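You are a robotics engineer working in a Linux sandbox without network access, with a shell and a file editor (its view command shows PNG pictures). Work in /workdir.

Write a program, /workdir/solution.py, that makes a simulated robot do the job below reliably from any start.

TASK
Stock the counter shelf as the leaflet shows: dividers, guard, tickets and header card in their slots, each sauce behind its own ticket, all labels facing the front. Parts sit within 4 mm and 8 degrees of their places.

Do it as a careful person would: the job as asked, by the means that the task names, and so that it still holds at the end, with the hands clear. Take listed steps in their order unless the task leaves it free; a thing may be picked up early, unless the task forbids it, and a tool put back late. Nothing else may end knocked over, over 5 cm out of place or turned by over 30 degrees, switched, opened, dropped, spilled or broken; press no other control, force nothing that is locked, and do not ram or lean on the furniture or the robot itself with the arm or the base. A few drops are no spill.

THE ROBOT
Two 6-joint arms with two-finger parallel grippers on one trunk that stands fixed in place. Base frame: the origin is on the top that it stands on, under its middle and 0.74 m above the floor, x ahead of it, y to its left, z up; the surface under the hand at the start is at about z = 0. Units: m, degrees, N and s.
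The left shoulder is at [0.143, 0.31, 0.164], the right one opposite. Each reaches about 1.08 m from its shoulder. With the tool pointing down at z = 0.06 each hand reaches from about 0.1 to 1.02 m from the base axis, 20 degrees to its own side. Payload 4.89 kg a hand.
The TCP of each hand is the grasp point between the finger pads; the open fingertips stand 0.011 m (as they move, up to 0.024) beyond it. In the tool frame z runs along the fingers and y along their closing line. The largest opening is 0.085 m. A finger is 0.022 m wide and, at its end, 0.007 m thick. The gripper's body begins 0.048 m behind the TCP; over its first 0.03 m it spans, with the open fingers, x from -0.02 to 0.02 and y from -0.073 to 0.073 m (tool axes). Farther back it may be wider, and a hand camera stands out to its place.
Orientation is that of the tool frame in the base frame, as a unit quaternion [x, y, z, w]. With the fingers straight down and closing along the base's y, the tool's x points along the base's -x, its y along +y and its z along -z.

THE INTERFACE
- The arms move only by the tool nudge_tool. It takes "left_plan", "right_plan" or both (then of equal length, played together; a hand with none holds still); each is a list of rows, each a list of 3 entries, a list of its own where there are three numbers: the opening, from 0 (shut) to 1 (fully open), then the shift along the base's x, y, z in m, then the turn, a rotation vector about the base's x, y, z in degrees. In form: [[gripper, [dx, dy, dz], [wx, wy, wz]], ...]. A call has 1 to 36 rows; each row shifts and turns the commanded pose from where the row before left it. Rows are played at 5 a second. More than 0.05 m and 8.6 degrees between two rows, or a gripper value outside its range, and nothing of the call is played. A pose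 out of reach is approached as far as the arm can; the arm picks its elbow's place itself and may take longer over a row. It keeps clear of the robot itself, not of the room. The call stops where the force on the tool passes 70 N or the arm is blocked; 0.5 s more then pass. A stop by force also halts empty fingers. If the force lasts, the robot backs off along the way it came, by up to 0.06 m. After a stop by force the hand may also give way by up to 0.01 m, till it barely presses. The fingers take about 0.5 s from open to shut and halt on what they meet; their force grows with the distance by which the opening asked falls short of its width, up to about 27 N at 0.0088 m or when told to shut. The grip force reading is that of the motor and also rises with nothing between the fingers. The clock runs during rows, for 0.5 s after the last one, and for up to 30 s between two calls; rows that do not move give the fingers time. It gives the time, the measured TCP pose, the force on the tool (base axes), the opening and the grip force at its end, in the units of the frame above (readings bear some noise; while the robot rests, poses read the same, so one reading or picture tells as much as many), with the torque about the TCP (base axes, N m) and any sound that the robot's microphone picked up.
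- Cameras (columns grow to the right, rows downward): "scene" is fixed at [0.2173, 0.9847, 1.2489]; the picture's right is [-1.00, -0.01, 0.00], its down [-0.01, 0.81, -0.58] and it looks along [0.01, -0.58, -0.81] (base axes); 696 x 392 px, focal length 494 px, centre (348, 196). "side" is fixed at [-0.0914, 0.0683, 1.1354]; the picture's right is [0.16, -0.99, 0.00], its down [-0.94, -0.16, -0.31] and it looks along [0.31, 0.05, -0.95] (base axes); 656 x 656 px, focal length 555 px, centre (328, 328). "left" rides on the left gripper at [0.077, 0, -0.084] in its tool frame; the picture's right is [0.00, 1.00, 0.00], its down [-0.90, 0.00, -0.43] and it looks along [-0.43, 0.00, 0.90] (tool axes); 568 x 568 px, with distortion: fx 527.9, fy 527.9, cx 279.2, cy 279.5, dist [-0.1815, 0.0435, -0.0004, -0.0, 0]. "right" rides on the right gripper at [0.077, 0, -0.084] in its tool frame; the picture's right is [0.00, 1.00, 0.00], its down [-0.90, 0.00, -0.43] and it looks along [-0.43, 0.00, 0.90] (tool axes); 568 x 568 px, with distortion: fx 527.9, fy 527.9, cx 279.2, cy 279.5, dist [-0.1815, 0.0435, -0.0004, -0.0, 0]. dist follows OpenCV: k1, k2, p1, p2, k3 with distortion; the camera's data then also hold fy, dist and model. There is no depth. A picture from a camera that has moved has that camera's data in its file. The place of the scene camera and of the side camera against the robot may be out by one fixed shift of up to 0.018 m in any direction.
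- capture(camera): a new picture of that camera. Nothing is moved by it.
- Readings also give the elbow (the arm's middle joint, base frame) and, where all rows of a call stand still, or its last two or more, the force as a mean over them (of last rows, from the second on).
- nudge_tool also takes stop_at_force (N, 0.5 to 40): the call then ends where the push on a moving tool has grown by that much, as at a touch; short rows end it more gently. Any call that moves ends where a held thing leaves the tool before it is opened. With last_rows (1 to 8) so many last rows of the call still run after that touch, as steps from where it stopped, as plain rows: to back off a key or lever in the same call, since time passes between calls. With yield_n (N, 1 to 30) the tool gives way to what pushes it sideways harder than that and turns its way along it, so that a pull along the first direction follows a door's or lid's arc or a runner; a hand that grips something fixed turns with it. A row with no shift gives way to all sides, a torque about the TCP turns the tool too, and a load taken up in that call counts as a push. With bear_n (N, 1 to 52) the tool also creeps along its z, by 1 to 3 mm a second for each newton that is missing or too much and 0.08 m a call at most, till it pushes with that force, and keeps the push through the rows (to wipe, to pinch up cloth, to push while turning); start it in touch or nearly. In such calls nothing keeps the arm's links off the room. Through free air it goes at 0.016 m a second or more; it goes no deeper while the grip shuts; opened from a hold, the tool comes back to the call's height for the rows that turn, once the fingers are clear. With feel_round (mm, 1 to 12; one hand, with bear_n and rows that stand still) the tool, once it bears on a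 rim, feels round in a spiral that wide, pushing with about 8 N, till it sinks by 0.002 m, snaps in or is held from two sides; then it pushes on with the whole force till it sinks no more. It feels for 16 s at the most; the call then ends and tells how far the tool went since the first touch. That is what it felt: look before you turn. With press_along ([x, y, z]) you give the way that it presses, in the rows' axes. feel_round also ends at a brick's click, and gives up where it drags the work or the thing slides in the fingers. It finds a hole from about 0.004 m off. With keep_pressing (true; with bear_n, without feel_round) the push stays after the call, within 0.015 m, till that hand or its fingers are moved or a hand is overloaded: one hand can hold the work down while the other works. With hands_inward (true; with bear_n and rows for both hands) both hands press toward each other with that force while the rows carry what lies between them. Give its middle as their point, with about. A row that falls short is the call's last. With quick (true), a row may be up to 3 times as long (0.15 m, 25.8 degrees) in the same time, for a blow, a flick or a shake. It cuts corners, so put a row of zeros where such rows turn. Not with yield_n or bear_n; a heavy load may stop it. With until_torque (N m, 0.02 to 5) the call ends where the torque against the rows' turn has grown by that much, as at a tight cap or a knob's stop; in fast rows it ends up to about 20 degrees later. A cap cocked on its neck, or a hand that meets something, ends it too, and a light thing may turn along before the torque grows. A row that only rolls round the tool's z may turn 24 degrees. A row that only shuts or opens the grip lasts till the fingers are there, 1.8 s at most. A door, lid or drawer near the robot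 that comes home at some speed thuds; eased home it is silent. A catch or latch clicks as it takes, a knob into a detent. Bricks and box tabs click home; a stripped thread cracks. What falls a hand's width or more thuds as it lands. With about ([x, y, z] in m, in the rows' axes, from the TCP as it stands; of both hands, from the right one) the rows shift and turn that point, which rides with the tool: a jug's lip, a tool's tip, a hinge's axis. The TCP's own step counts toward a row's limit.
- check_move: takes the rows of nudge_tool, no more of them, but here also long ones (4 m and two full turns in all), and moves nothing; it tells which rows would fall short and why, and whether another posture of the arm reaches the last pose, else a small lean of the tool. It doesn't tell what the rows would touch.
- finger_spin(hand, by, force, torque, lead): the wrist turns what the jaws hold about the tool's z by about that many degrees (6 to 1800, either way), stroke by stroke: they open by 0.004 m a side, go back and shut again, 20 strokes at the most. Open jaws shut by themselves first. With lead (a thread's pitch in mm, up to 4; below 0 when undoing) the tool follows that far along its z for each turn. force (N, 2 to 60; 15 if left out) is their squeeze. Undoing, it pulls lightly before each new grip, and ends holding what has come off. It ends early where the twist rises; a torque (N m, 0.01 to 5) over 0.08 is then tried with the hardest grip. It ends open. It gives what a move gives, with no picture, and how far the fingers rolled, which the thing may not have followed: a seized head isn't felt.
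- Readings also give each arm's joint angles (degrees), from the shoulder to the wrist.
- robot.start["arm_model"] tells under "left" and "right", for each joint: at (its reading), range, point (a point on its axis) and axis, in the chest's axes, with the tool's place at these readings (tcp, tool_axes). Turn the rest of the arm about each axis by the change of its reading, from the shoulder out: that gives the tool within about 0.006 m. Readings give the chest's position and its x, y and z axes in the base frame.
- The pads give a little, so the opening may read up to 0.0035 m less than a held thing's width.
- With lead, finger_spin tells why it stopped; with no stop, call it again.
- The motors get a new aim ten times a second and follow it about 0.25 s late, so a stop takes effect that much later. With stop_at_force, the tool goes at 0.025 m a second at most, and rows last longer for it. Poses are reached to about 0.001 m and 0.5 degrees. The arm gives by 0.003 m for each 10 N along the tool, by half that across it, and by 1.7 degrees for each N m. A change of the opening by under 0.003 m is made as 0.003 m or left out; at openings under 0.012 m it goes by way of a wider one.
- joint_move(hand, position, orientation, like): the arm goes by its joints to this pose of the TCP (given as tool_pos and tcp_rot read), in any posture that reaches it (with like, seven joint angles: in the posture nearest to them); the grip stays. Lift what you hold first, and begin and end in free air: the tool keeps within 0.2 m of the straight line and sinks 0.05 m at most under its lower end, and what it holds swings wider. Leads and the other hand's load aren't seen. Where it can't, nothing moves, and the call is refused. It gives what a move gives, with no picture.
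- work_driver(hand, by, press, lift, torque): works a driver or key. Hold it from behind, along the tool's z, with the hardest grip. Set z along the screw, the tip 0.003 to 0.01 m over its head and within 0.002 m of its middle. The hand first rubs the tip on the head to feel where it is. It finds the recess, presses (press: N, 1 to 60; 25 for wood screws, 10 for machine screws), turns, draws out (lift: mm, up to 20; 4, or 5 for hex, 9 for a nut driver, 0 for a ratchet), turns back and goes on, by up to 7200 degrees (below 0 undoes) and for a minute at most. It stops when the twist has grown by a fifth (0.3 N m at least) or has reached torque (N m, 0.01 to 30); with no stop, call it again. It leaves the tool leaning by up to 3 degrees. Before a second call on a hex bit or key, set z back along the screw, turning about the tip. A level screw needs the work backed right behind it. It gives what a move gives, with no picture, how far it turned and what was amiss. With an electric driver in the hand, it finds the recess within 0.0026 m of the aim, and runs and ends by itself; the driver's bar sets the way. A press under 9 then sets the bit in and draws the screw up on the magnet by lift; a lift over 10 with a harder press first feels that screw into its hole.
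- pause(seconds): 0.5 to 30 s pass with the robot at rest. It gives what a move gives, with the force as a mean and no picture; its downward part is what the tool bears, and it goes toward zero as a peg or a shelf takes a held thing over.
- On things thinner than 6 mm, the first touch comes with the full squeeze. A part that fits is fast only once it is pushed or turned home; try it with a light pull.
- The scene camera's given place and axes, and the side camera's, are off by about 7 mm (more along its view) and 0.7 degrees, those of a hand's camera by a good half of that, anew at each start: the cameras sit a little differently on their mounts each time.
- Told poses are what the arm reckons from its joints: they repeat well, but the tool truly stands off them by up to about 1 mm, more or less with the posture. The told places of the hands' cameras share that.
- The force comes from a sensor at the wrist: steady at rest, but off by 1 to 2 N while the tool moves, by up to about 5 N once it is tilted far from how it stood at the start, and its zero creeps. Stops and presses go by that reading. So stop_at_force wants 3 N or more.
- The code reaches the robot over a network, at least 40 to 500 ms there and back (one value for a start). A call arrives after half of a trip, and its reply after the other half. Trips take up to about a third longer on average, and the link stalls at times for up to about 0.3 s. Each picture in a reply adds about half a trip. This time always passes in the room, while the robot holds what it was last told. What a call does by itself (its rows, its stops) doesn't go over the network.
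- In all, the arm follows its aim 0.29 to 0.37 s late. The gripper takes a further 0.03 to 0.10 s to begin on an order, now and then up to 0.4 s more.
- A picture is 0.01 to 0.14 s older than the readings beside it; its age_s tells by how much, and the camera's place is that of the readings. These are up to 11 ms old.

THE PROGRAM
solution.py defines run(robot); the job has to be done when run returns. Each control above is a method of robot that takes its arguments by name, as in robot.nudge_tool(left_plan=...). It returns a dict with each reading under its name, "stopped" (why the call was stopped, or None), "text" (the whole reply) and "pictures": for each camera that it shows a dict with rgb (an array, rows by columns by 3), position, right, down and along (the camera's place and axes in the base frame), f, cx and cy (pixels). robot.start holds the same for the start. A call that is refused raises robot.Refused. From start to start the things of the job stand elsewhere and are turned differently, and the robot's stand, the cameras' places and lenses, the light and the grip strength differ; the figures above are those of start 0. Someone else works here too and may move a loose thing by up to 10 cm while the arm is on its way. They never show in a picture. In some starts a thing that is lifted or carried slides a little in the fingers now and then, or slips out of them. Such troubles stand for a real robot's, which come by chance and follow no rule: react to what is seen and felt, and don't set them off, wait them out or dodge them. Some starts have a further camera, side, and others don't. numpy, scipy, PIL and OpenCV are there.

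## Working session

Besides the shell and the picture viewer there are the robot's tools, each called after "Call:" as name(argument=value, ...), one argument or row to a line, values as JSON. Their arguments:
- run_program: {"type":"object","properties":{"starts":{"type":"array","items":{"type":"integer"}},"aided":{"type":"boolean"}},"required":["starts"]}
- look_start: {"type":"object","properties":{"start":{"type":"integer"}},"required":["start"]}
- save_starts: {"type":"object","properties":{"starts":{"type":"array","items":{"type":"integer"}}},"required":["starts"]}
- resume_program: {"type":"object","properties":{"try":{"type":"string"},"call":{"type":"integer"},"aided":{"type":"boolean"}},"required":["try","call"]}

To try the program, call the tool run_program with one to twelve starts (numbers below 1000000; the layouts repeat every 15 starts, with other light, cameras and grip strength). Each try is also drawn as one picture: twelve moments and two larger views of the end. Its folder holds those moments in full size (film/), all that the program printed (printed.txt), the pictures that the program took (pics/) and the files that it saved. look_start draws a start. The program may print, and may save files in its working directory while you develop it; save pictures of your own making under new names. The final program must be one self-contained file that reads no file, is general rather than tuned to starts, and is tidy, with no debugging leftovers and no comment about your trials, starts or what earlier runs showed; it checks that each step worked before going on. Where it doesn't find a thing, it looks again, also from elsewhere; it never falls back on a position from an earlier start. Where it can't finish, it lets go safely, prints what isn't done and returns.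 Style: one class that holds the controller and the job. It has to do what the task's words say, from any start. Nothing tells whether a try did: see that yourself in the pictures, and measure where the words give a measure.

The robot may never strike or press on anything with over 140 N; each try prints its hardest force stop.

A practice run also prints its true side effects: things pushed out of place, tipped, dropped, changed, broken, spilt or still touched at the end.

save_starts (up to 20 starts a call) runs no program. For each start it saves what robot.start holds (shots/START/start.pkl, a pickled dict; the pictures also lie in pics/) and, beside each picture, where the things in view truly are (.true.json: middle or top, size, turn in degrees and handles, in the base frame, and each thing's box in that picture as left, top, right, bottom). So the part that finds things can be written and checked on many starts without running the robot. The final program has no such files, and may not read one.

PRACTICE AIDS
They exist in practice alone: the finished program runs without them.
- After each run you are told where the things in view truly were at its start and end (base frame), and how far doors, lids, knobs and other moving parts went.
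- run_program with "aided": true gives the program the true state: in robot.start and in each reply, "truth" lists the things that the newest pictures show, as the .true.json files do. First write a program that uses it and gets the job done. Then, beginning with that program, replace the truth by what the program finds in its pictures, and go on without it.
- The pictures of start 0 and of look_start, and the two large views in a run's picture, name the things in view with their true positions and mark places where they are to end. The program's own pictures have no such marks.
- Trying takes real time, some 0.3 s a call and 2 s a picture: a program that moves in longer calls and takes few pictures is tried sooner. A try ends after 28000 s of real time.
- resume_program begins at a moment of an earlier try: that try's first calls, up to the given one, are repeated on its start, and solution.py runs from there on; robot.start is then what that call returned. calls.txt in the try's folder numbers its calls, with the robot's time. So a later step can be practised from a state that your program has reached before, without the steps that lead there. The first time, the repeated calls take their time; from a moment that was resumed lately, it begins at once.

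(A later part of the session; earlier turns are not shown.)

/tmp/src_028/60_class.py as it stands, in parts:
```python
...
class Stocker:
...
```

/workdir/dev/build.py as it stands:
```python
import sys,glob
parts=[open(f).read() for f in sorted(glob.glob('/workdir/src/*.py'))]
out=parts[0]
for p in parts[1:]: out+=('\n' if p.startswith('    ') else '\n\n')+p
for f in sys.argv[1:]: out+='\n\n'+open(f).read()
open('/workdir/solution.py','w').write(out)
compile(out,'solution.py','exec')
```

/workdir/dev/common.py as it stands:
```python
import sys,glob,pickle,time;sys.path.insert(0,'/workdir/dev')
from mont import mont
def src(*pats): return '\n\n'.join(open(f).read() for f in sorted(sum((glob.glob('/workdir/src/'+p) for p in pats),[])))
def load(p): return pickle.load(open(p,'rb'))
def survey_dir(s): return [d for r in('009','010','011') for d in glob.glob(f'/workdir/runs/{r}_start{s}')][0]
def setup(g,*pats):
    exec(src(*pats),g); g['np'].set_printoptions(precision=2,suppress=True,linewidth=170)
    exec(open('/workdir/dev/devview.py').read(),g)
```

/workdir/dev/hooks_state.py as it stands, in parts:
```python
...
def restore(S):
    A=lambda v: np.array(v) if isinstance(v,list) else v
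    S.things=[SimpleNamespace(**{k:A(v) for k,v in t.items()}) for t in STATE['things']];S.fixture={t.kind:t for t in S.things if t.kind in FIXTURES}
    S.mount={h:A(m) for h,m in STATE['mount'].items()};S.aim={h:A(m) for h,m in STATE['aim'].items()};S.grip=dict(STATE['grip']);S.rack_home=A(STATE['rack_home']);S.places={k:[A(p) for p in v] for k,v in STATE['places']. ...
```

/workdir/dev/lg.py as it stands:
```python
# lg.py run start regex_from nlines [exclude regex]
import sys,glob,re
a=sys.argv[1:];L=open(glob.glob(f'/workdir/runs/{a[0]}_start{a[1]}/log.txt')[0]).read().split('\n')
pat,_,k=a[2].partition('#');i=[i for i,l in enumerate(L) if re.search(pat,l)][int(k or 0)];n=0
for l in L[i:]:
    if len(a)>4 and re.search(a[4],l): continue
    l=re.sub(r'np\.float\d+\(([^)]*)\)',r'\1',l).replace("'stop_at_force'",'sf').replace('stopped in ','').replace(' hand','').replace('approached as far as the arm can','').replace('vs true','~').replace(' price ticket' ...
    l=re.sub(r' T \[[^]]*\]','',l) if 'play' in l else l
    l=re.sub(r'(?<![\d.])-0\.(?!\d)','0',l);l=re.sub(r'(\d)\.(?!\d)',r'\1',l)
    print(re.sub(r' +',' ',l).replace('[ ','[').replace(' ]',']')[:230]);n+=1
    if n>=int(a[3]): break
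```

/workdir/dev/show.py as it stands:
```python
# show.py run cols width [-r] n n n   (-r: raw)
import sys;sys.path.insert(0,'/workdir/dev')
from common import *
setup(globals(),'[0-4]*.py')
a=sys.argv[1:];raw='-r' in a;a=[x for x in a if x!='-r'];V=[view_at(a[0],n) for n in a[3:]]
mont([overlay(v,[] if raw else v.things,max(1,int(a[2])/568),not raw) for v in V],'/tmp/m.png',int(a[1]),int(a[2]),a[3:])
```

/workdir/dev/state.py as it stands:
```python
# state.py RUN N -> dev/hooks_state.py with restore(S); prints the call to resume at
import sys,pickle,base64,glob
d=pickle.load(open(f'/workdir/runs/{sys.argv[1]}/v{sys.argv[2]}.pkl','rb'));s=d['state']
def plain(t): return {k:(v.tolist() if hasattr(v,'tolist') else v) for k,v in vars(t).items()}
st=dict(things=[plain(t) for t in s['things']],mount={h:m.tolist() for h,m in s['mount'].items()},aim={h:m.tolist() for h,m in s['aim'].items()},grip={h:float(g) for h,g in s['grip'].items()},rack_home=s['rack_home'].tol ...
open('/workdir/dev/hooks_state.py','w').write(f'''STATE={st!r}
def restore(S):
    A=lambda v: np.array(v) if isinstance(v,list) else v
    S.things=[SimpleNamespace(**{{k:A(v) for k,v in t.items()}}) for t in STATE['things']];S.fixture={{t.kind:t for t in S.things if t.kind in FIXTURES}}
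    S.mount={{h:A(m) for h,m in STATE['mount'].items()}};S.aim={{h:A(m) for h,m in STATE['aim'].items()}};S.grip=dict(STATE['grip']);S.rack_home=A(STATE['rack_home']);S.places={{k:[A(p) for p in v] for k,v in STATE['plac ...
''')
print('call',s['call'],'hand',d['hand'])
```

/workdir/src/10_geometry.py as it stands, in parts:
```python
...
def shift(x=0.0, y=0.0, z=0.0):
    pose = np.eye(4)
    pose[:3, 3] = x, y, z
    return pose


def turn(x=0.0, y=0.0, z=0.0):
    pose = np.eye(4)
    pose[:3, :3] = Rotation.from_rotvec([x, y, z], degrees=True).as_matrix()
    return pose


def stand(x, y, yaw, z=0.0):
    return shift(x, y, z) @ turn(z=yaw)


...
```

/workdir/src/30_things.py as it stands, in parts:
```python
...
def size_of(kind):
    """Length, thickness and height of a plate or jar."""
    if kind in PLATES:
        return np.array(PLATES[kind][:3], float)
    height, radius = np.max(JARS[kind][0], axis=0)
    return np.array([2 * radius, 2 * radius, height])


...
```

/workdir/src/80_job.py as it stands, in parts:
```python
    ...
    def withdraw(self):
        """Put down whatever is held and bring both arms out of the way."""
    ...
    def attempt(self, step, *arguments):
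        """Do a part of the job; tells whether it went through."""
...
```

```bash
cd /workdir; python3 dev/state.py 027_start12 44; sed -i "s/S.things=\[SimpleNamespace(\*\*{{k:A(v) for k,v in t.items()}})/S.things=[SimpleNamespace(**{{'last':None,**{{k:A(v) for k,v in t.items()}}}})/" dev/state.py; python3 dev/state.py 027_start12 44; cat > dev/hooks_test.py <<'E'
def work(self):
    restore(self)
    T=[t for t in self.things if t.source is not None]
    P={'sesame ticket':((253.9,-360.5,8.8),-110,90),'hot pot ticket':((210.8,-276.2,6.6),-105,106),'divider':((407.9,-345.8,20.5),-15,-91),'header':((322.3,-485.9,33),-15,68)}
    for t in T:
        c,yaw,tilt=P[t.name];t.pose=stand(c[0],c[1],yaw,c[2])@turn(x=tilt)@shift(z=-size_of(t.kind)[2]/2)
    for names in (('divider','header'),('sesame ticket',),('hot pot ticket',)): self.attempt(self.complete,names)
    self.withdraw()
Stocker.work=work
E
python3 dev/build.py dev/hooks.py dev/hooks_state.py dev/hooks_test.py
```

```text
call 201 hand right
call 201 hand right
```

Call:
resume_program(
  try="027_start12",
  call=201,
  aided=true,
)

```text
start 12: the program ran to its end; ended at 1420 s after 349 calls; force stops 0; side effects: none; picture: runs/032_start12/film.png
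truly, at the start (base frame, m): shelf divider middle [0.416, -0.318, 0.032], turned -15.0 degrees; shelf divider middle [0.404, -0.365, 0.032], turned -15.0 degrees; shelf divider middle [0.392, -0.411, 0.032], turned -15.0 degrees; front guard middle [0.323, -0.495, 0.022], turned -15.0 degrees; header card middle [0.335, -0.452, 0.046], turned -15.0 degrees; peanut butter price ticket middle [0.219, -0.36, 0.028], turned -105.0 degrees; sesame paste price ticket middle [0.279, -0.375, 0.028], turned -105.0 degrees; hot pot dip price ticket middle [0.239, -0.284, 0.028], turned -105.0 degrees; oyster sauce price ticket middle [0.299, -0.3, 0.028], turned -105.0 degrees; small sesame paste jar middle [0.278, 0.428, 0.044], turned -61.0 degrees; small peanut butter jar middle [0.25, 0.355, 0.044], turned -146.0 degrees; small hot pot dip jar middle [0.222, 0.282, 0.052], turned -36.0 degrees; small peanut butter jar middle [0.35, 0.4, 0.044], turned 169.0 degrees; small sesame paste jar middle [0.323, 0.327, 0.044], turned -131.0 degrees; small hot pot dip jar middle [0.295, 0.254, 0.052], turned -96.0 degrees; small oyster sauce bottle middle [0.396, 0.3, 0.063], turned -166.0 degrees
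truly, at the end (base frame, m): shelf divider middle [0.339, -0.03, 0.074], turned 0.0 degrees; shelf divider middle [0.41, -0.349, 0.021], turned -14.0 degrees; shelf divider middle [0.339, 0.046, 0.074], turned 0.0 degrees; front guard middle [0.322, -0.5, 0.022], turned -15.0 degrees; header card middle [0.323, -0.488, 0.033], turned -15.0 degrees; peanut butter price ticket middle [0.219, -0.363, 0.028], turned -105.0 degrees; sesame paste price ticket middle [0.253, -0.369, 0.009], turned -108.0 degrees; hot pot dip price ticket middle [0.272, -0.313, 0.015], turned -103.0 degrees; oyster sauce price ticket middle [0.299, -0.312, 0.028], turned -105.0 degrees; small sesame paste jar middle [0.278, 0.428, 0.044], turned -61.0 degrees; small peanut butter jar middle [0.25, 0.355, 0.044], turned -146.0 degrees; small hot pot dip jar middle [0.222, 0.282, 0.052], turned -36.0 degrees; small peanut butter jar middle [0.35, 0.4, 0.044], turned 169.0 degrees; small sesame paste jar middle [0.323, 0.327, 0.044], turned -131.0 degrees; small hot pot dip jar middle [0.295, 0.254, 0.052], turned -96.0 degrees; small oyster sauce bottle middle [0.396, 0.3, 0.063], turned -166.0 degrees
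Trouble: the divider has slipped out of the fingers.
Trouble: the fingers miss the divider.
Trouble: cannot find the rack again.
Trouble: the fingers miss the sesame ticket.
Trouble: cannot find the rack again.
Trouble: the hot pot ticket has slipped out of the fingers.
Trouble: cannot find the rack again.
```

```bash
cd /workdir; grep -v "^ play\|< face\|finger \|^pic\|< orient" runs/032_start12/log.txt | cut -c1-210 | head -120
```

```text
> deliver divider right  tilt 0 at [-0.  0. 46.] t 475.4 call 1
< refit [v0] divider = 0.91 [ 389.6 -413.5    8.1  -14.9] vs true [-2.4 -1.4  0.1] yaw 0.1 tilt 0/0.2
< refit [v0] divider = 0.91 [ 389.6 -413.5    8.1  -14.9] vs true [-2.4 -1.4  0.1] yaw 0.1 tilt 0/0.2
< measure [v0] divider = 0.91 [ 389.6 -413.5    8.1  -14.9] vs true [-2.4 -1.4  0.1] yaw 0.1 tilt 0/0.2
!! deliver the divider has slipped out of the fingers
> recover divider t 500.2 call 11
> withdraw t 500.2 call 11
> review_rack t 512.9 call 15
< refit [v5,v6,v7,v8] divider = 0.78 [ 389.4 -415.1    8.1  -14.8] vs true [-1.6 -1.9  0.1] yaw 0.2 tilt 0/0.5
< refit [v5,v6,v7,v8] divider = 0.78 [ 389.4 -415.1    8.1  -14.8] vs true [-1.6 -1.9  0.1] yaw 0.2 tilt 0/0.5
< measure [v5,v6,v7,v8] divider = 0.78 [ 389.4 -415.1    8.1  -14.8] vs true [-1.6 -1.9  0.1] yaw 0.2 tilt 0/0.5
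< refit [v5,v6,v7,v8] divider = 0.89 [ 401.9 -370.7   21.3  -14.9] vs true [-0.9 -2.5 -0.2] yaw 0.1 tilt 90/91.0
< refit [v5,v6,v7,v8] divider = 0.89 [ 401.9 -370.7   21.3  -14.9] vs true [-0.9 -2.5 -0.2] yaw 0.1 tilt 90/91.0
< measure [v5,v6,v7,v8] divider = 0.89 [ 401.9 -370.7   21.3  -14.9] vs true [-0.9 -2.5 -0.2] yaw 0.1 tilt 90/91.0
< refit [v5,v6,v7,v8] divider = 0.83 [ 414.6 -322.9    8.1  -14.9] vs true [-1.4 -1.7  0.1] yaw 0.1 tilt 0/0.6
< refit [v5,v6,v7,v8] divider = 0.82 [ 414.6 -322.9    8.1  -14.9] vs true [-1.4 -1.7  0.1] yaw 0.1 tilt 0/0.6
< measure [v5,v6,v7,v8] divider = 0.82 [ 414.6 -322.9    8.1  -14.9] vs true [-1.4 -1.7  0.1] yaw 0.1 tilt 0/0.6
< refit [v5,v6,v7,v8] guard = 0.76 [ 321.1 -499.4    8.3  -15. ] vs true [-1.9 -2.3 -0.2] yaw 0.0 tilt 0/0.4
< refit [v5,v6,v7,v8] guard = 0.76 [ 321.1 -499.4    8.3  -15. ] vs true [-1.9 -2.3 -0.2] yaw 0.0 tilt 0/0.4
< measure [v5,v6,v7,v8] guard = 0.76 [ 321.1 -499.4    8.3  -15. ] vs true [-1.9 -2.3 -0.2] yaw 0.0 tilt 0/0.4
< refit [v5,v6,v7,v8] header = 0.95 [ 331.2 -453.7   19.7  -14.8] vs true [-1.8 -2.4  0.4] yaw 0.2 tilt 69/68.6
< refit [v5,v6,v7,v8] header = 0.95 [ 331.2 -453.7   19.7  -14.8] vs true [-1.8 -2.4  0.4] yaw 0.2 tilt 69/68.6
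< measure [v5,v6,v7,v8] header = 0.95 [ 331.2 -453.7   19.7  -14.8] vs true [-1.8 -2.4  0.4] yaw 0.2 tilt 69/68.6
< refit [v5,v6,v7,v8] peanut ticket = 0.82 [ 218.4 -363.2    8.  -104.9] vs true [-1.3 -2.1 -0. ] yaw 0.1 tilt 0/2.1 peanut butter price ticket
< refit [v5,v6,v7,v8] peanut ticket = 0.80 [ 218.4 -363.2    8.  -104.9] vs true [-1.3 -2.1 -0. ] yaw 0.1 tilt 0/2.1 peanut butter price ticket
< measure [v5,v6,v7,v8] peanut ticket = 0.80 [ 218.4 -363.2    8.  -104.9] vs true [-1.3 -2.1 -0. ] yaw 0.1 tilt 0/2.1 peanut butter price ticket
< refit [v5,v6,v7,v8] sesame ticket = 0.99 [ 272.5 -368.9    9.2 -109.6] vs true [-1.3 -2.2  0.1] yaw 0.4 tilt 90/90.3 sesame paste price ticket
< refit [v5,v6,v7,v8] sesame ticket = 0.99 [ 272.5 -368.9    9.2 -109.6] vs true [-1.3 -2.2  0.1] yaw 0.4 tilt 90/90.3 sesame paste price ticket
< measure [v5,v6,v7,v8] sesame ticket = 0.99 [ 272.5 -368.9    9.2 -109.6] vs true [-1.3 -2.2  0.1] yaw 0.4 tilt 90/90.3 sesame paste price ticket
< refit [v5,v6,v7,v8] hot pot ticket = 0.93 [ 227.3 -281.5   11.6 -104.8] vs true [-1.3 -1.6 -0. ] yaw 0.2 tilt 105/106.3 hot pot dip price ticket
< refit [v5,v6,v7,v8] hot pot ticket = 0.92 [ 227.3 -281.5   11.6 -104.8] vs true [-1.3 -1.6 -0. ] yaw 0.2 tilt 105/106.3 hot pot dip price ticket
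< measure [v5,v6,v7,v8] hot pot ticket = 0.92 [ 227.3 -281.5   11.6 -104.8] vs true [-1.3 -1.6 -0. ] yaw 0.2 tilt 105/106.3 hot pot dip price ticket
< refit [v5,v6,v7,v8] oyster ticket = 0.85 [ 298.  -303.3    7.9 -105.1] vs true [-1.  -2.3 -0.1] yaw -0.1 tilt 0/0.1 oyster sauce price ticket
< refit [v5,v6,v7,v8] oyster ticket = 0.77 [ 298.  -303.3    7.9 -105.1] vs true [-1.  -2.3 -0.1] yaw -0.1 tilt 0/0.1 oyster sauce price ticket
< measure [v5,v6,v7,v8] oyster ticket = 0.77 [ 298.  -303.3    7.9 -105.1] vs true [-1.  -2.3 -0.1] yaw -0.1 tilt 0/0.1 oyster sauce price ticket
< review_rack = [] 
    rack [ 319.8 -498.6   -0.   -15.3] 
    divider [ 389.4 -415.1    8.1  -14.8] vs true [-1.6 -1.9  0.1] yaw 0.2 tilt 0/0.5
    divider [ 401.9 -370.7   21.3  -14.9] vs true [-0.9 -2.5 -0.2] yaw 0.1 tilt 90/91.0
    divider [ 414.6 -322.9    8.1  -14.9] vs true [-1.4 -1.7  0.1] yaw 0.1 tilt 0/0.6
    guard [ 321.1 -499.4    8.3  -15. ] vs true [-1.9 -2.3 -0.2] yaw 0.0 tilt 0/0.4
    header [ 331.2 -453.7   19.7  -14.8] vs true [-1.8 -2.4  0.4] yaw 0.2 tilt 69/68.6
    peanut ticket [ 218.4 -363.2    8.  -104.9] vs true [-1.3 -2.1 -0. ] yaw 0.1 tilt 0/2.1 peanut butter price ticket
    sesame ticket [ 272.5 -368.9    9.2 -109.6] vs true [-1.3 -2.2  0.1] yaw 0.4 tilt 90/90.3 sesame paste price ticket
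    hot pot ticket [ 227.3 -281.5   11.6 -104.8] vs true [-1.3 -1.6 -0. ] yaw 0.2 tilt 105/106.3 hot pot dip price ticket
    oyster ticket [ 298.  -303.3    7.9 -105.1] vs true [-1.  -2.3 -0.1] yaw -0.1 tilt 0/0.1 oyster sauce price ticket
> deliver divider left  tilt 0 at [-0.  0. 46.] t 585.5 call 44
< refit [v9] divider = 0.89 [ 391.4 -412.6    8.1  -14.8] vs true [0.5 0.6 0.1] yaw 0.2 tilt 0/0.5
< refit [v9] divider = 0.89 [ 391.4 -412.6    8.1  -14.8] vs true [0.5 0.6 0.1] yaw 0.2 tilt 0/0.5
< measure [v9] divider = 0.89 [ 391.4 -412.6    8.1  -14.8] vs true [0.5 0.6 0.1] yaw 0.2 tilt 0/0.5
< refit [v10] shelf = 0.75 [339.7 -30.5  -0.   -0.1] 
< refit [v11] shelf = 0.84 [337.6 -31.2  -0.5  -0.1] 
< refit [v11] divider = 0.95 [329.1  44.   81.4  -0.4] vs true [-0.9 -0.8  0.4] yaw -0.4 tilt 0/0.5
< refit [v11] divider = 0.95 [329.1  44.1  81.3  -0.4] vs true [-0.9 -0.7  0.3] yaw -0.4 tilt 0/0.5
< sight left 0.57 = True [329.1  44.   81.4  -0.4] vs true [-0.9 -0.8  0.4] yaw -0.4 tilt 0/0.5 grasp [ 2.4  0.5 50.2  0.   0.2  0. ]
> seat_plate left [337.9  44.6  49.9  -0.1] t 627.8 call 60
< push_home = True height 0.2
< seat_plate = True [ 1.   0.2  1.1  0.1 -0.1  0.2]
< refit [v12] shelf = 0.84 [337.6 -31.   -0.4  -0.1] 
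< refit [v12] divider = 0.95 [338.5  44.6  50.4  -0.1] vs true [-0.5 -1.7  0.4] yaw -0.1 tilt 0/0.6
< check_place divider = True done True [ 0.6  0.   0.5  0.6 -0.1 -0. ] vs true [-0.5 -1.7  0.4] yaw -0.1 tilt 0/0.6
> deliver divider left  tilt 0 at [-0.  0. 46.] t 657.8 call 74
< refit [v13] divider = 0.89 [ 416.3 -320.5    8.1  -14.9] vs true [ 0.4 -0.3  0.1] yaw 0.1 tilt 0/0.6
< refit [v13] divider = 0.90 [ 416.3 -320.5    8.1  -14.9] vs true [ 0.4 -0.3  0.1] yaw 0.1 tilt 0/0.6
< measure [v13] divider = 0.90 [ 416.3 -320.5    8.1  -14.9] vs true [ 0.4 -0.3  0.1] yaw 0.1 tilt 0/0.6
< refit [v14] shelf = 0.68 [339.7 -30.   -0.2  -0.1] 
< refit [v15] shelf = 0.82 [337.2 -31.1  -0.8  -0.1] 
< refit [v15] divider = 0.93 [329.1 -32.9  84.4  -0.4] vs true [-1.  -0.8  0.4] yaw -0.4 tilt 0/0.4
< refit [v15] divider = 0.93 [329.1 -32.9  84.3  -0.4] vs true [-1.  -0.7  0.3] yaw -0.4 tilt 0/0.4
< sight left 0.57 = True [329.1 -32.9  84.4  -0.4] vs true [-1.  -0.8  0.4] yaw -0.4 tilt 0/0.4 grasp [ 1.8  1.  46.6 -0.   0.3  0. ]
> seat_plate left [337.8 -31.4  49.9  -0.1] t 694.1 call 88
< push_home = True height 0.5
< seat_plate = True [ 0.5  0.5  0.5 -0.1  0.2 -0.3]
< refit [v16] shelf = 0.84 [337.2 -31.1  -0.8  -0.1] 
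< refit [v16] divider = 0.94 [338.1 -31.4  50.6  -0.1] vs true [-0.8 -1.6  0.6] yaw -0.1 tilt 0/0.4
< check_place divider = True done True [ 0.3 -0.   0.6  0.4  0.1 -0. ] vs true [-0.8 -1.6  0.6] yaw -0.1 tilt 0/0.4
> deliver divider right (array([-52., -23.,  24.,   0., 127., 127.]), array([ 515. ,  -25.1,  166.8, -150. ])) tilt 0 at [-0.  0. 46.] t 737.9 call 106
> hand_over divider right (array([-52., -23.,  24.,   0., 127., 127.]), array([ 515. ,  -25.1,  166.8, -150. ])) tilt 0 at [-0.  0. 46.] t 737.9 call 106
< refit [v17] divider = 0.84 [ 403.8 -368.1   21.9  -15. ] vs true [1.  0.1 0.6] yaw 0.0 tilt 90/90.7
< refit [v17] divider = 0.82 [ 403.8 -368.1   21.9  -15. ] vs true [1.  0.1 0.6] yaw 0.0 tilt 90/90.7
< measure [v17] divider = 0.82 [ 403.8 -368.1   21.9  -15. ] vs true [1.  0.1 0.6] yaw 0.0 tilt 90/90.7
!! hand_over the fingers miss the divider
!! deliver the fingers miss the divider
> recover divider t 766.7 call 116
> withdraw t 766.7 call 116
> review_rack t 786.6 call 120
!! review_rack cannot find the rack again
!! recover cannot find the rack again
> deliver sesame ticket right (array([  0.,  22.,  20.,  69., -69.,  69.]), array([560. , 148.4, 170.2,   0. ])) tilt 0 at [ 0. -0. 52.] t 959.0 call 183
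> hand_over sesame ticket right (array([  0.,  22.,  20.,  69., -69.,  69.]), array([560. , 148.4, 170.2,   0. ])) tilt 0 at [ 0. -0. 52.] t 959.0 call 183
< refit [v34] sesame ticket = 0.76 [ 274.7 -369.1    9.5 -109.8] vs true [0.9 0.7 0.3] yaw 0.2 tilt 90/90.4 sesame paste price ticket
< refit [v34] sesame ticket = 0.76 [ 274.7 -369.1    9.5 -109.8] vs true [0.9 0.7 0.3] yaw 0.2 tilt 90/90.4 sesame paste price ticket
< measure [v34] sesame ticket = 0.76 [ 274.7 -369.1    9.5 -109.8] vs true [0.9 0.7 0.3] yaw 0.2 tilt 90/90.4 sesame paste price ticket
!! hand_over the fingers miss the sesame ticket
!! deliver the fingers miss the sesame ticket
> recover sesame ticket t 991.1 call 193
> withdraw t 991.1 call 193
> review_rack t 1011.2 call 197
!! review_rack cannot find the rack again
!! recover cannot find the rack again
> deliver hot pot ticket right (array([  0.,  22.,  20.,  69., -69.,  69.]), array([560. ,  -1.6, 170.2,   0. ])) tilt 0 at [-0.  0. 52.] t 1181.6 call 260
> hand_over hot pot ticket right (array([  0.,  22.,  20.,  69., -69.,  69.]), array([560. ,  -1.6, 170.2,   0. ])) tilt 0 at [-0.  0. 52.] t 1181.6 call 260
< refit [v51] hot pot ticket = 0.73 [ 228.8 -280.2   11.3 -105. ] vs true [ 1.2 -0.2 -0.1] yaw 0.0 tilt 104/105.5 hot pot dip price ticket
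< refit [v51] hot pot ticket = 0.75 [ 228.8 -280.2   11.3 -105. ] vs true [ 1.2 -0.2 -0.1] yaw 0.0 tilt 104/105.5 hot pot dip price ticket
< measure [v51] hot pot ticket = 0.75 [ 228.8 -280.2   11.3 -105. ] vs true [ 1.2 -0.2 -0.1] yaw 0.0 tilt 104/105.5 hot pot dip price ticket
!! hand_over the hot pot ticket has slipped out of the fingers
!! deliver the hot pot ticket has slipped out of the fingers
> recover hot pot ticket t 1215.6 call 273
> withdraw t 1215.6 call 273
> inspect [hot pot ticket] t 1231.2 call 277
> withdraw t 1231.2 call 277
< refit [v52] shelf = 0.83 [338.4 -31.3   0.5  -0.1] 
< refit [v53] shelf = 0.87 [338.5 -31.3   0.7  -0.1] 
< refit [v54] shelf = 0.79 [338.3 -31.2   0.8  -0. ] 
< refit [v52,v53,v54] hot pot ticket = 0.43 [234.8 -68.1   4.1 -90.1] vs true [-37.8 245.    9.1] yaw 12.9 tilt 107/1.8 hot pot dip price ticket
< check_place hot pot ticket = False done False [-1.2 -0.2 -3.8  1.7 -0.2 -0. ] vs true [-37.8 245.    9.1] yaw 12.9 tilt 107/1.8 hot pot dip price ticket
> review_rack t 1246.6 call 286
!! review_rack cannot find the rack again
!! recover cannot find the rack again
> withdraw t 1408.3 call 347
```

```bash
cd /workdir; python3 dev/lg.py 032 12 '> hand_over#0' 16 'refit|measure' | cut -c1-220;  python3 dev/lg.py 032 12 '> hand_over#1' 16 'refit|measure'| cut -c1-220;  python3 dev/lg.py 032 12 '> hand_over#2' 20 'refit|measure'| cut -c1-220; python3 dev/show.py 032_start12 4 400 17 18 34 51
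```

```text
>_over divider right (array([-52, -23, 24, 0, 127, 127]), array([515 , -25.1, 166.8, -150])) tilt 0 at [0 0 46] t 737.9 call 106
 play l n1 t741 [-99 290 687.8] err [0 0.1 0.6] [-0.01 -0.16 0.1] F [0.5 -0.5 -0.9] op 56.1 
 play l n49 t753 [358.7 -333.2 107.9] err [0.9 -0.5 1] [0.25 -0.15 0.04] F [0.2 -0.1 0.2] op 56.1 
pic 17 left t 753.4 call 111
 play l n5 t756 [360.4 -330.9 84.6] err [0.6 0.2 1.3] [0.01 0.05 0] F [-0.2 0.7 -0.8] op 56.1 {sf: 8} 
 play l n9 t760 [360.3 -331.4 44.6] err [0.4 -0.1 1.6] [0.02 0.17 -0.13] F [0.3 0.5 -0.3] op 56.1 {sf: 6} 
 play l n13 t763 [360.3 -331.5 35.6] err [0.4 0 3.5] [0.12 0.04 0] F [0.2 0.5 -0.4] op 56.1 {sf: 3} row 14 (left): touch 
 play l n1 t765 [360.7 -331.5 40.6] err [0 0.1 -0.3] [-0.11 0.01 0] F [0.6 0.2 -0.8] op 56.1 
 play l n1 t767 [360.7 -331.5 40.6] err [0.2 -0.7 2.9] [-0.48 -0.17 0] F [-0.2 1.1 1.3] op 45.0 row 2 (left): the held thing left the tool 
!!_over the fingers miss the divider
!! deliver the fingers miss the divider
> recover divider t 766.7 call 116
> withdraw t 766.7 call 116
 play l n25 t773 [360.9 -332.2 163.5] err [0 0.2 -0.7] [0.11 -0.01 0] F [0.7 0 -1.2] op 45.0 {sf: 12} 
 play l n54 t787 [-99 290 687.8] err [0.1 -0.1 -0.4] [0.07 -0.09 -0.14] F [-0.2 0 -0.8] op 45.0 
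> review_rack t 786.6 call 120
>_over sesame ticket right (array([0, 22, 20, 69, -69, 69]), array([560 , 148.4, 170.2, 0])) tilt 0 at [0 0 52] t 959.0 call 183
 play l n1 t962 [-98.2 291.8 686.8] err [0 -0.1 0] [0 0 0] F [0.3 -0.1 -0.6] op 63.5 
 play l n48 t974 [253.4 -361.9 95.3] err [0.1 -0.5 0.3] [-0.17 -0.02 -0.18] F [-0.1 0.2 -0.3] op 63.5 
pic 34 left t 973.8 call 188
 play l n5 t977 [255.6 -362 71.5] err [0 -0.6 -0.1] [-0.2 0.02 -0.06] F [0.9 0.5 -0.7] op 63.5 {sf: 8} 
 play l n8 t980 [255.8 -362.2 31.5] err [-0.1 -0.3 0.1] [-0.2 0.02 -0.06] F [0.2 1 -0.5] op 63.5 {sf: 6} 
 play l n13 t983 [255.9 -362.2 22.5] err [-0.5 -0.3 3.7] [-0.09 0 -0.06] F [-0.2 0.5 0.4] op 63.5 {sf: 3} row 11 (left): touch 
 play l n1 t984 [255.4 -362.5 28.1] err [-0.1 -0.1 0.3] [-0.11 0.02 0] F [0.3 0.3 -0.3] op 63.5 
 play l n1 t991 [255.4 -362.5 28.1] err [0.1 -0.1 1.6] [-0.11 0.02 0] F [-0.4 0.9 2.1] op 52.7 
!!_over the fingers miss the sesame ticket
!! deliver the fingers miss the sesame ticket
> recover sesame ticket t 991.1 call 193
> withdraw t 991.1 call 193
 play l n27 t998 [255.4 -362.5 160.1] err [0 0.5 0.3] [-0.11 0.02 0] F [-0.3 1.2 -0.9] op 52.7 {sf: 12} 
 play l n53 t1011 [-99 290 687.8] err [0.2 0.9 0] [-0.19 -0.31 0.02] F [0.1 -0.2 -1.1] op 52.7 
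> review_rack t 1011.2 call 197
>_over hot pot ticket right (array([0, 22, 20, 69, -69, 69]), array([560 , -1.6, 170.2, 0])) tilt 0 at [0 0 52] t 1181.6 call 260
 play l n1 t1184 [-99 290 687.8] err [0.7 -0.1 -0.1] [0.07 -0.09 0.1] F [-0.5 0.1 -1.1] op 64.5 
 play l n42 t1196 [191.9 -272 89.7] err [0.6 -0.2 -0.3] [0.04 -0.08 -0.08] F [0.7 1.2 -1.2] op 64.5 
pic 51 left t 1195.5 call 265
 play l n5 t1198 [194.1 -270.9 65.9] err [0.6 0 -0.5] [-0.07 0.3 0.09] F [0.2 1.2 -0.6] op 64.5 {sf: 8} 
 play l n9 t1202 [204.4 -273.7 27.3] err [0.1 -0.3 -0.5] [-0.07 0.3 0.09] F [0.5 1 -0.9] op 64.5 {sf: 6} 
 play l n13 t1205 [206.8 -274.3 18.7] err [-0.2 0.4 1.6] [0.06 0.28 -0.01] F [0.4 1.1 -0.4] op 64.5 {sf: 3} row 13 (left): touch 
 play l n1 t1206 [206.1 -273.8 22.1] err [0.3 -0.1 0.2] [-0.11 0.01 -0.02] F [0.3 0.8 -0.9] op 64.5 
 play l n1 t1209 [206.1 -273.8 22.1] err [0.2 -0.1 0.3] [-0.03 -0.11 0.11] F [0.6 0.5 -0.6] op 56.1 
 play l n5 t1211 [206.1 -273.8 42.1] err [0.5 0 -0.4] [-0.03 -0.11 0.11] F [-0.1 0.4 -0.9] op 56.1 {sf: 15} 
 play l n36 t1216 [560 0 200] err [-264.8 -195 75.1] [32.99 -39.48 -69.42] F [-0.2 0.4 -1.3] op 52.1 row 16 (left): the held thing left the tool 
!!_over the hot pot ticket has slipped out of the fingers
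!! deliver the hot pot ticket has slipped out of the fingers
> recover hot pot ticket t 1215.6 call 273
> withdraw t 1215.6 call 273
 play l n8 t1219 [295.2 -195 311.1] err [0.2 0.5 0.3] [0.13 -0.11 -0.1] F [0.8 0.6 -1.6] op 52.4 {sf: 12} 
 play l n49 t1231 [-99 290 687.8] err [0.4 0.8 -0.4] [0.06 -0.25 -0.14] F [0.7 0.7 -1.3] op 52.1 
> inspect [hot pot ticket] t 1231.2 call 277
> withdraw t 1231.2 call 277
 play r n20 t1237 [216.9 -101.8 256.7] err [-1.5 -0.4 0.4] [-0.6 0.12 0.32] F [-0.4 1.8 -1.1] op 84.9 
```

View /tmp/m.png

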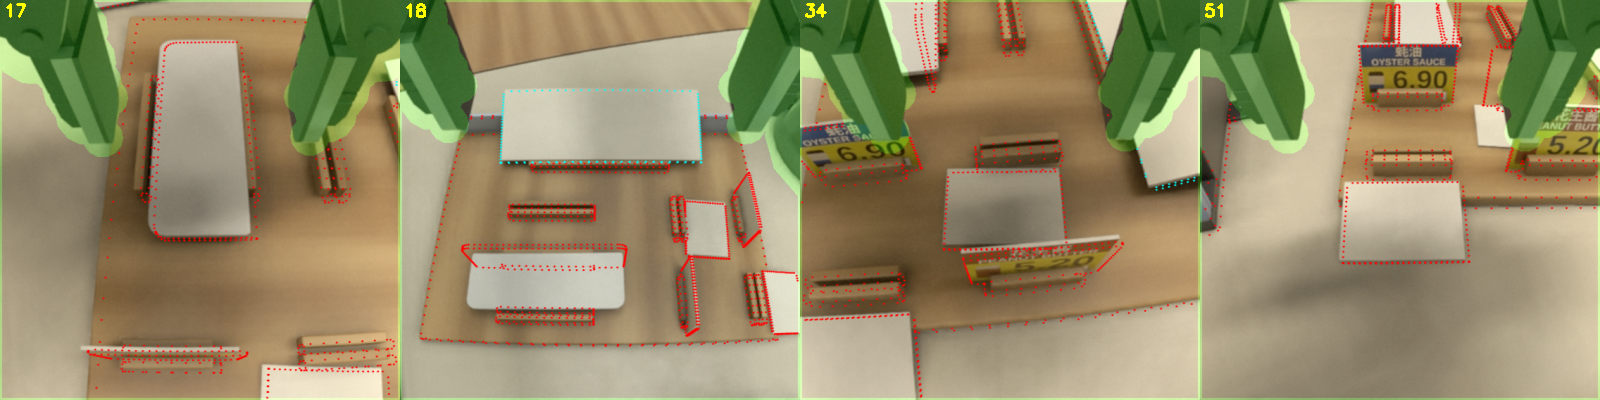

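```bash
cd /workdir; ls; wc -l src/*; ls dev; ls -d */ | head -50
```

```text
dev
pics
runs
shots
solution.py
src
start0
     8 src/00_head.py
    93 src/10_geometry.py
   141 src/20_robot.py
   372 src/30_things.py
   263 src/40_vision.py
    97 src/45_labels.py
    46 src/60_class.py
   196 src/62_plan.py
   101 src/63_move.py
   103 src/64_look.py
   212 src/65_survey.py
   227 src/70_carry.py
   148 src/80_job.py
     2 src/90_run.py
  2009 total
base.py
build.py
common.py
devview.py
ed.py
fallen.py
fallen2.py
fallen3.py
fitcol.py
fitcol2.py
fitmodel.py
geo.py
grips.py
hooks.py
hooks_fail.py
hooks_moved.py
hooks_scatter.py
hooks_state.py
hooks_test.py
ins.py
jar.py
kin.py
l1.png
l3.png
l4.png
lab2.py
lab3.py
labels.pkl
labset.pkl
labset.py
lg.py
m0.png
m1.png
m2.png
m3.png
m_scene.png
m_side.png
mock.py
model0.pkl
mont.py
moved.py
o0.png
o1.png
o10.png
o11.png
o12.png
o13.png
o14.png
o15.png
o16.png
o17.png
o18.png
o19.png
o2.png
o20.png
o21.png
o22.png
o23.png
o3.png
o4.png
o5.png
o6.png
o7.png
o8.png
o9.png
offline.py
ortho.py
pairs.py
parks.py
plane.py
probe.py
probe2.py
seg.py
show.py
sights.py
state.py
tk.pkl
tk.py
tk2.py
w0.pkl
w1.pkl
w10.pkl
w11.pkl
w12.pkl
w13.pkl
w14.pkl
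w2.pkl
w3.pkl
w4.pkl
w5.pkl
w6.pkl
w7.pkl
w8.pkl
w9.pkl
x1.py
x2.py
x3.py
x4.py
dev/
pics/
runs/
shots/
src/
start0/
```

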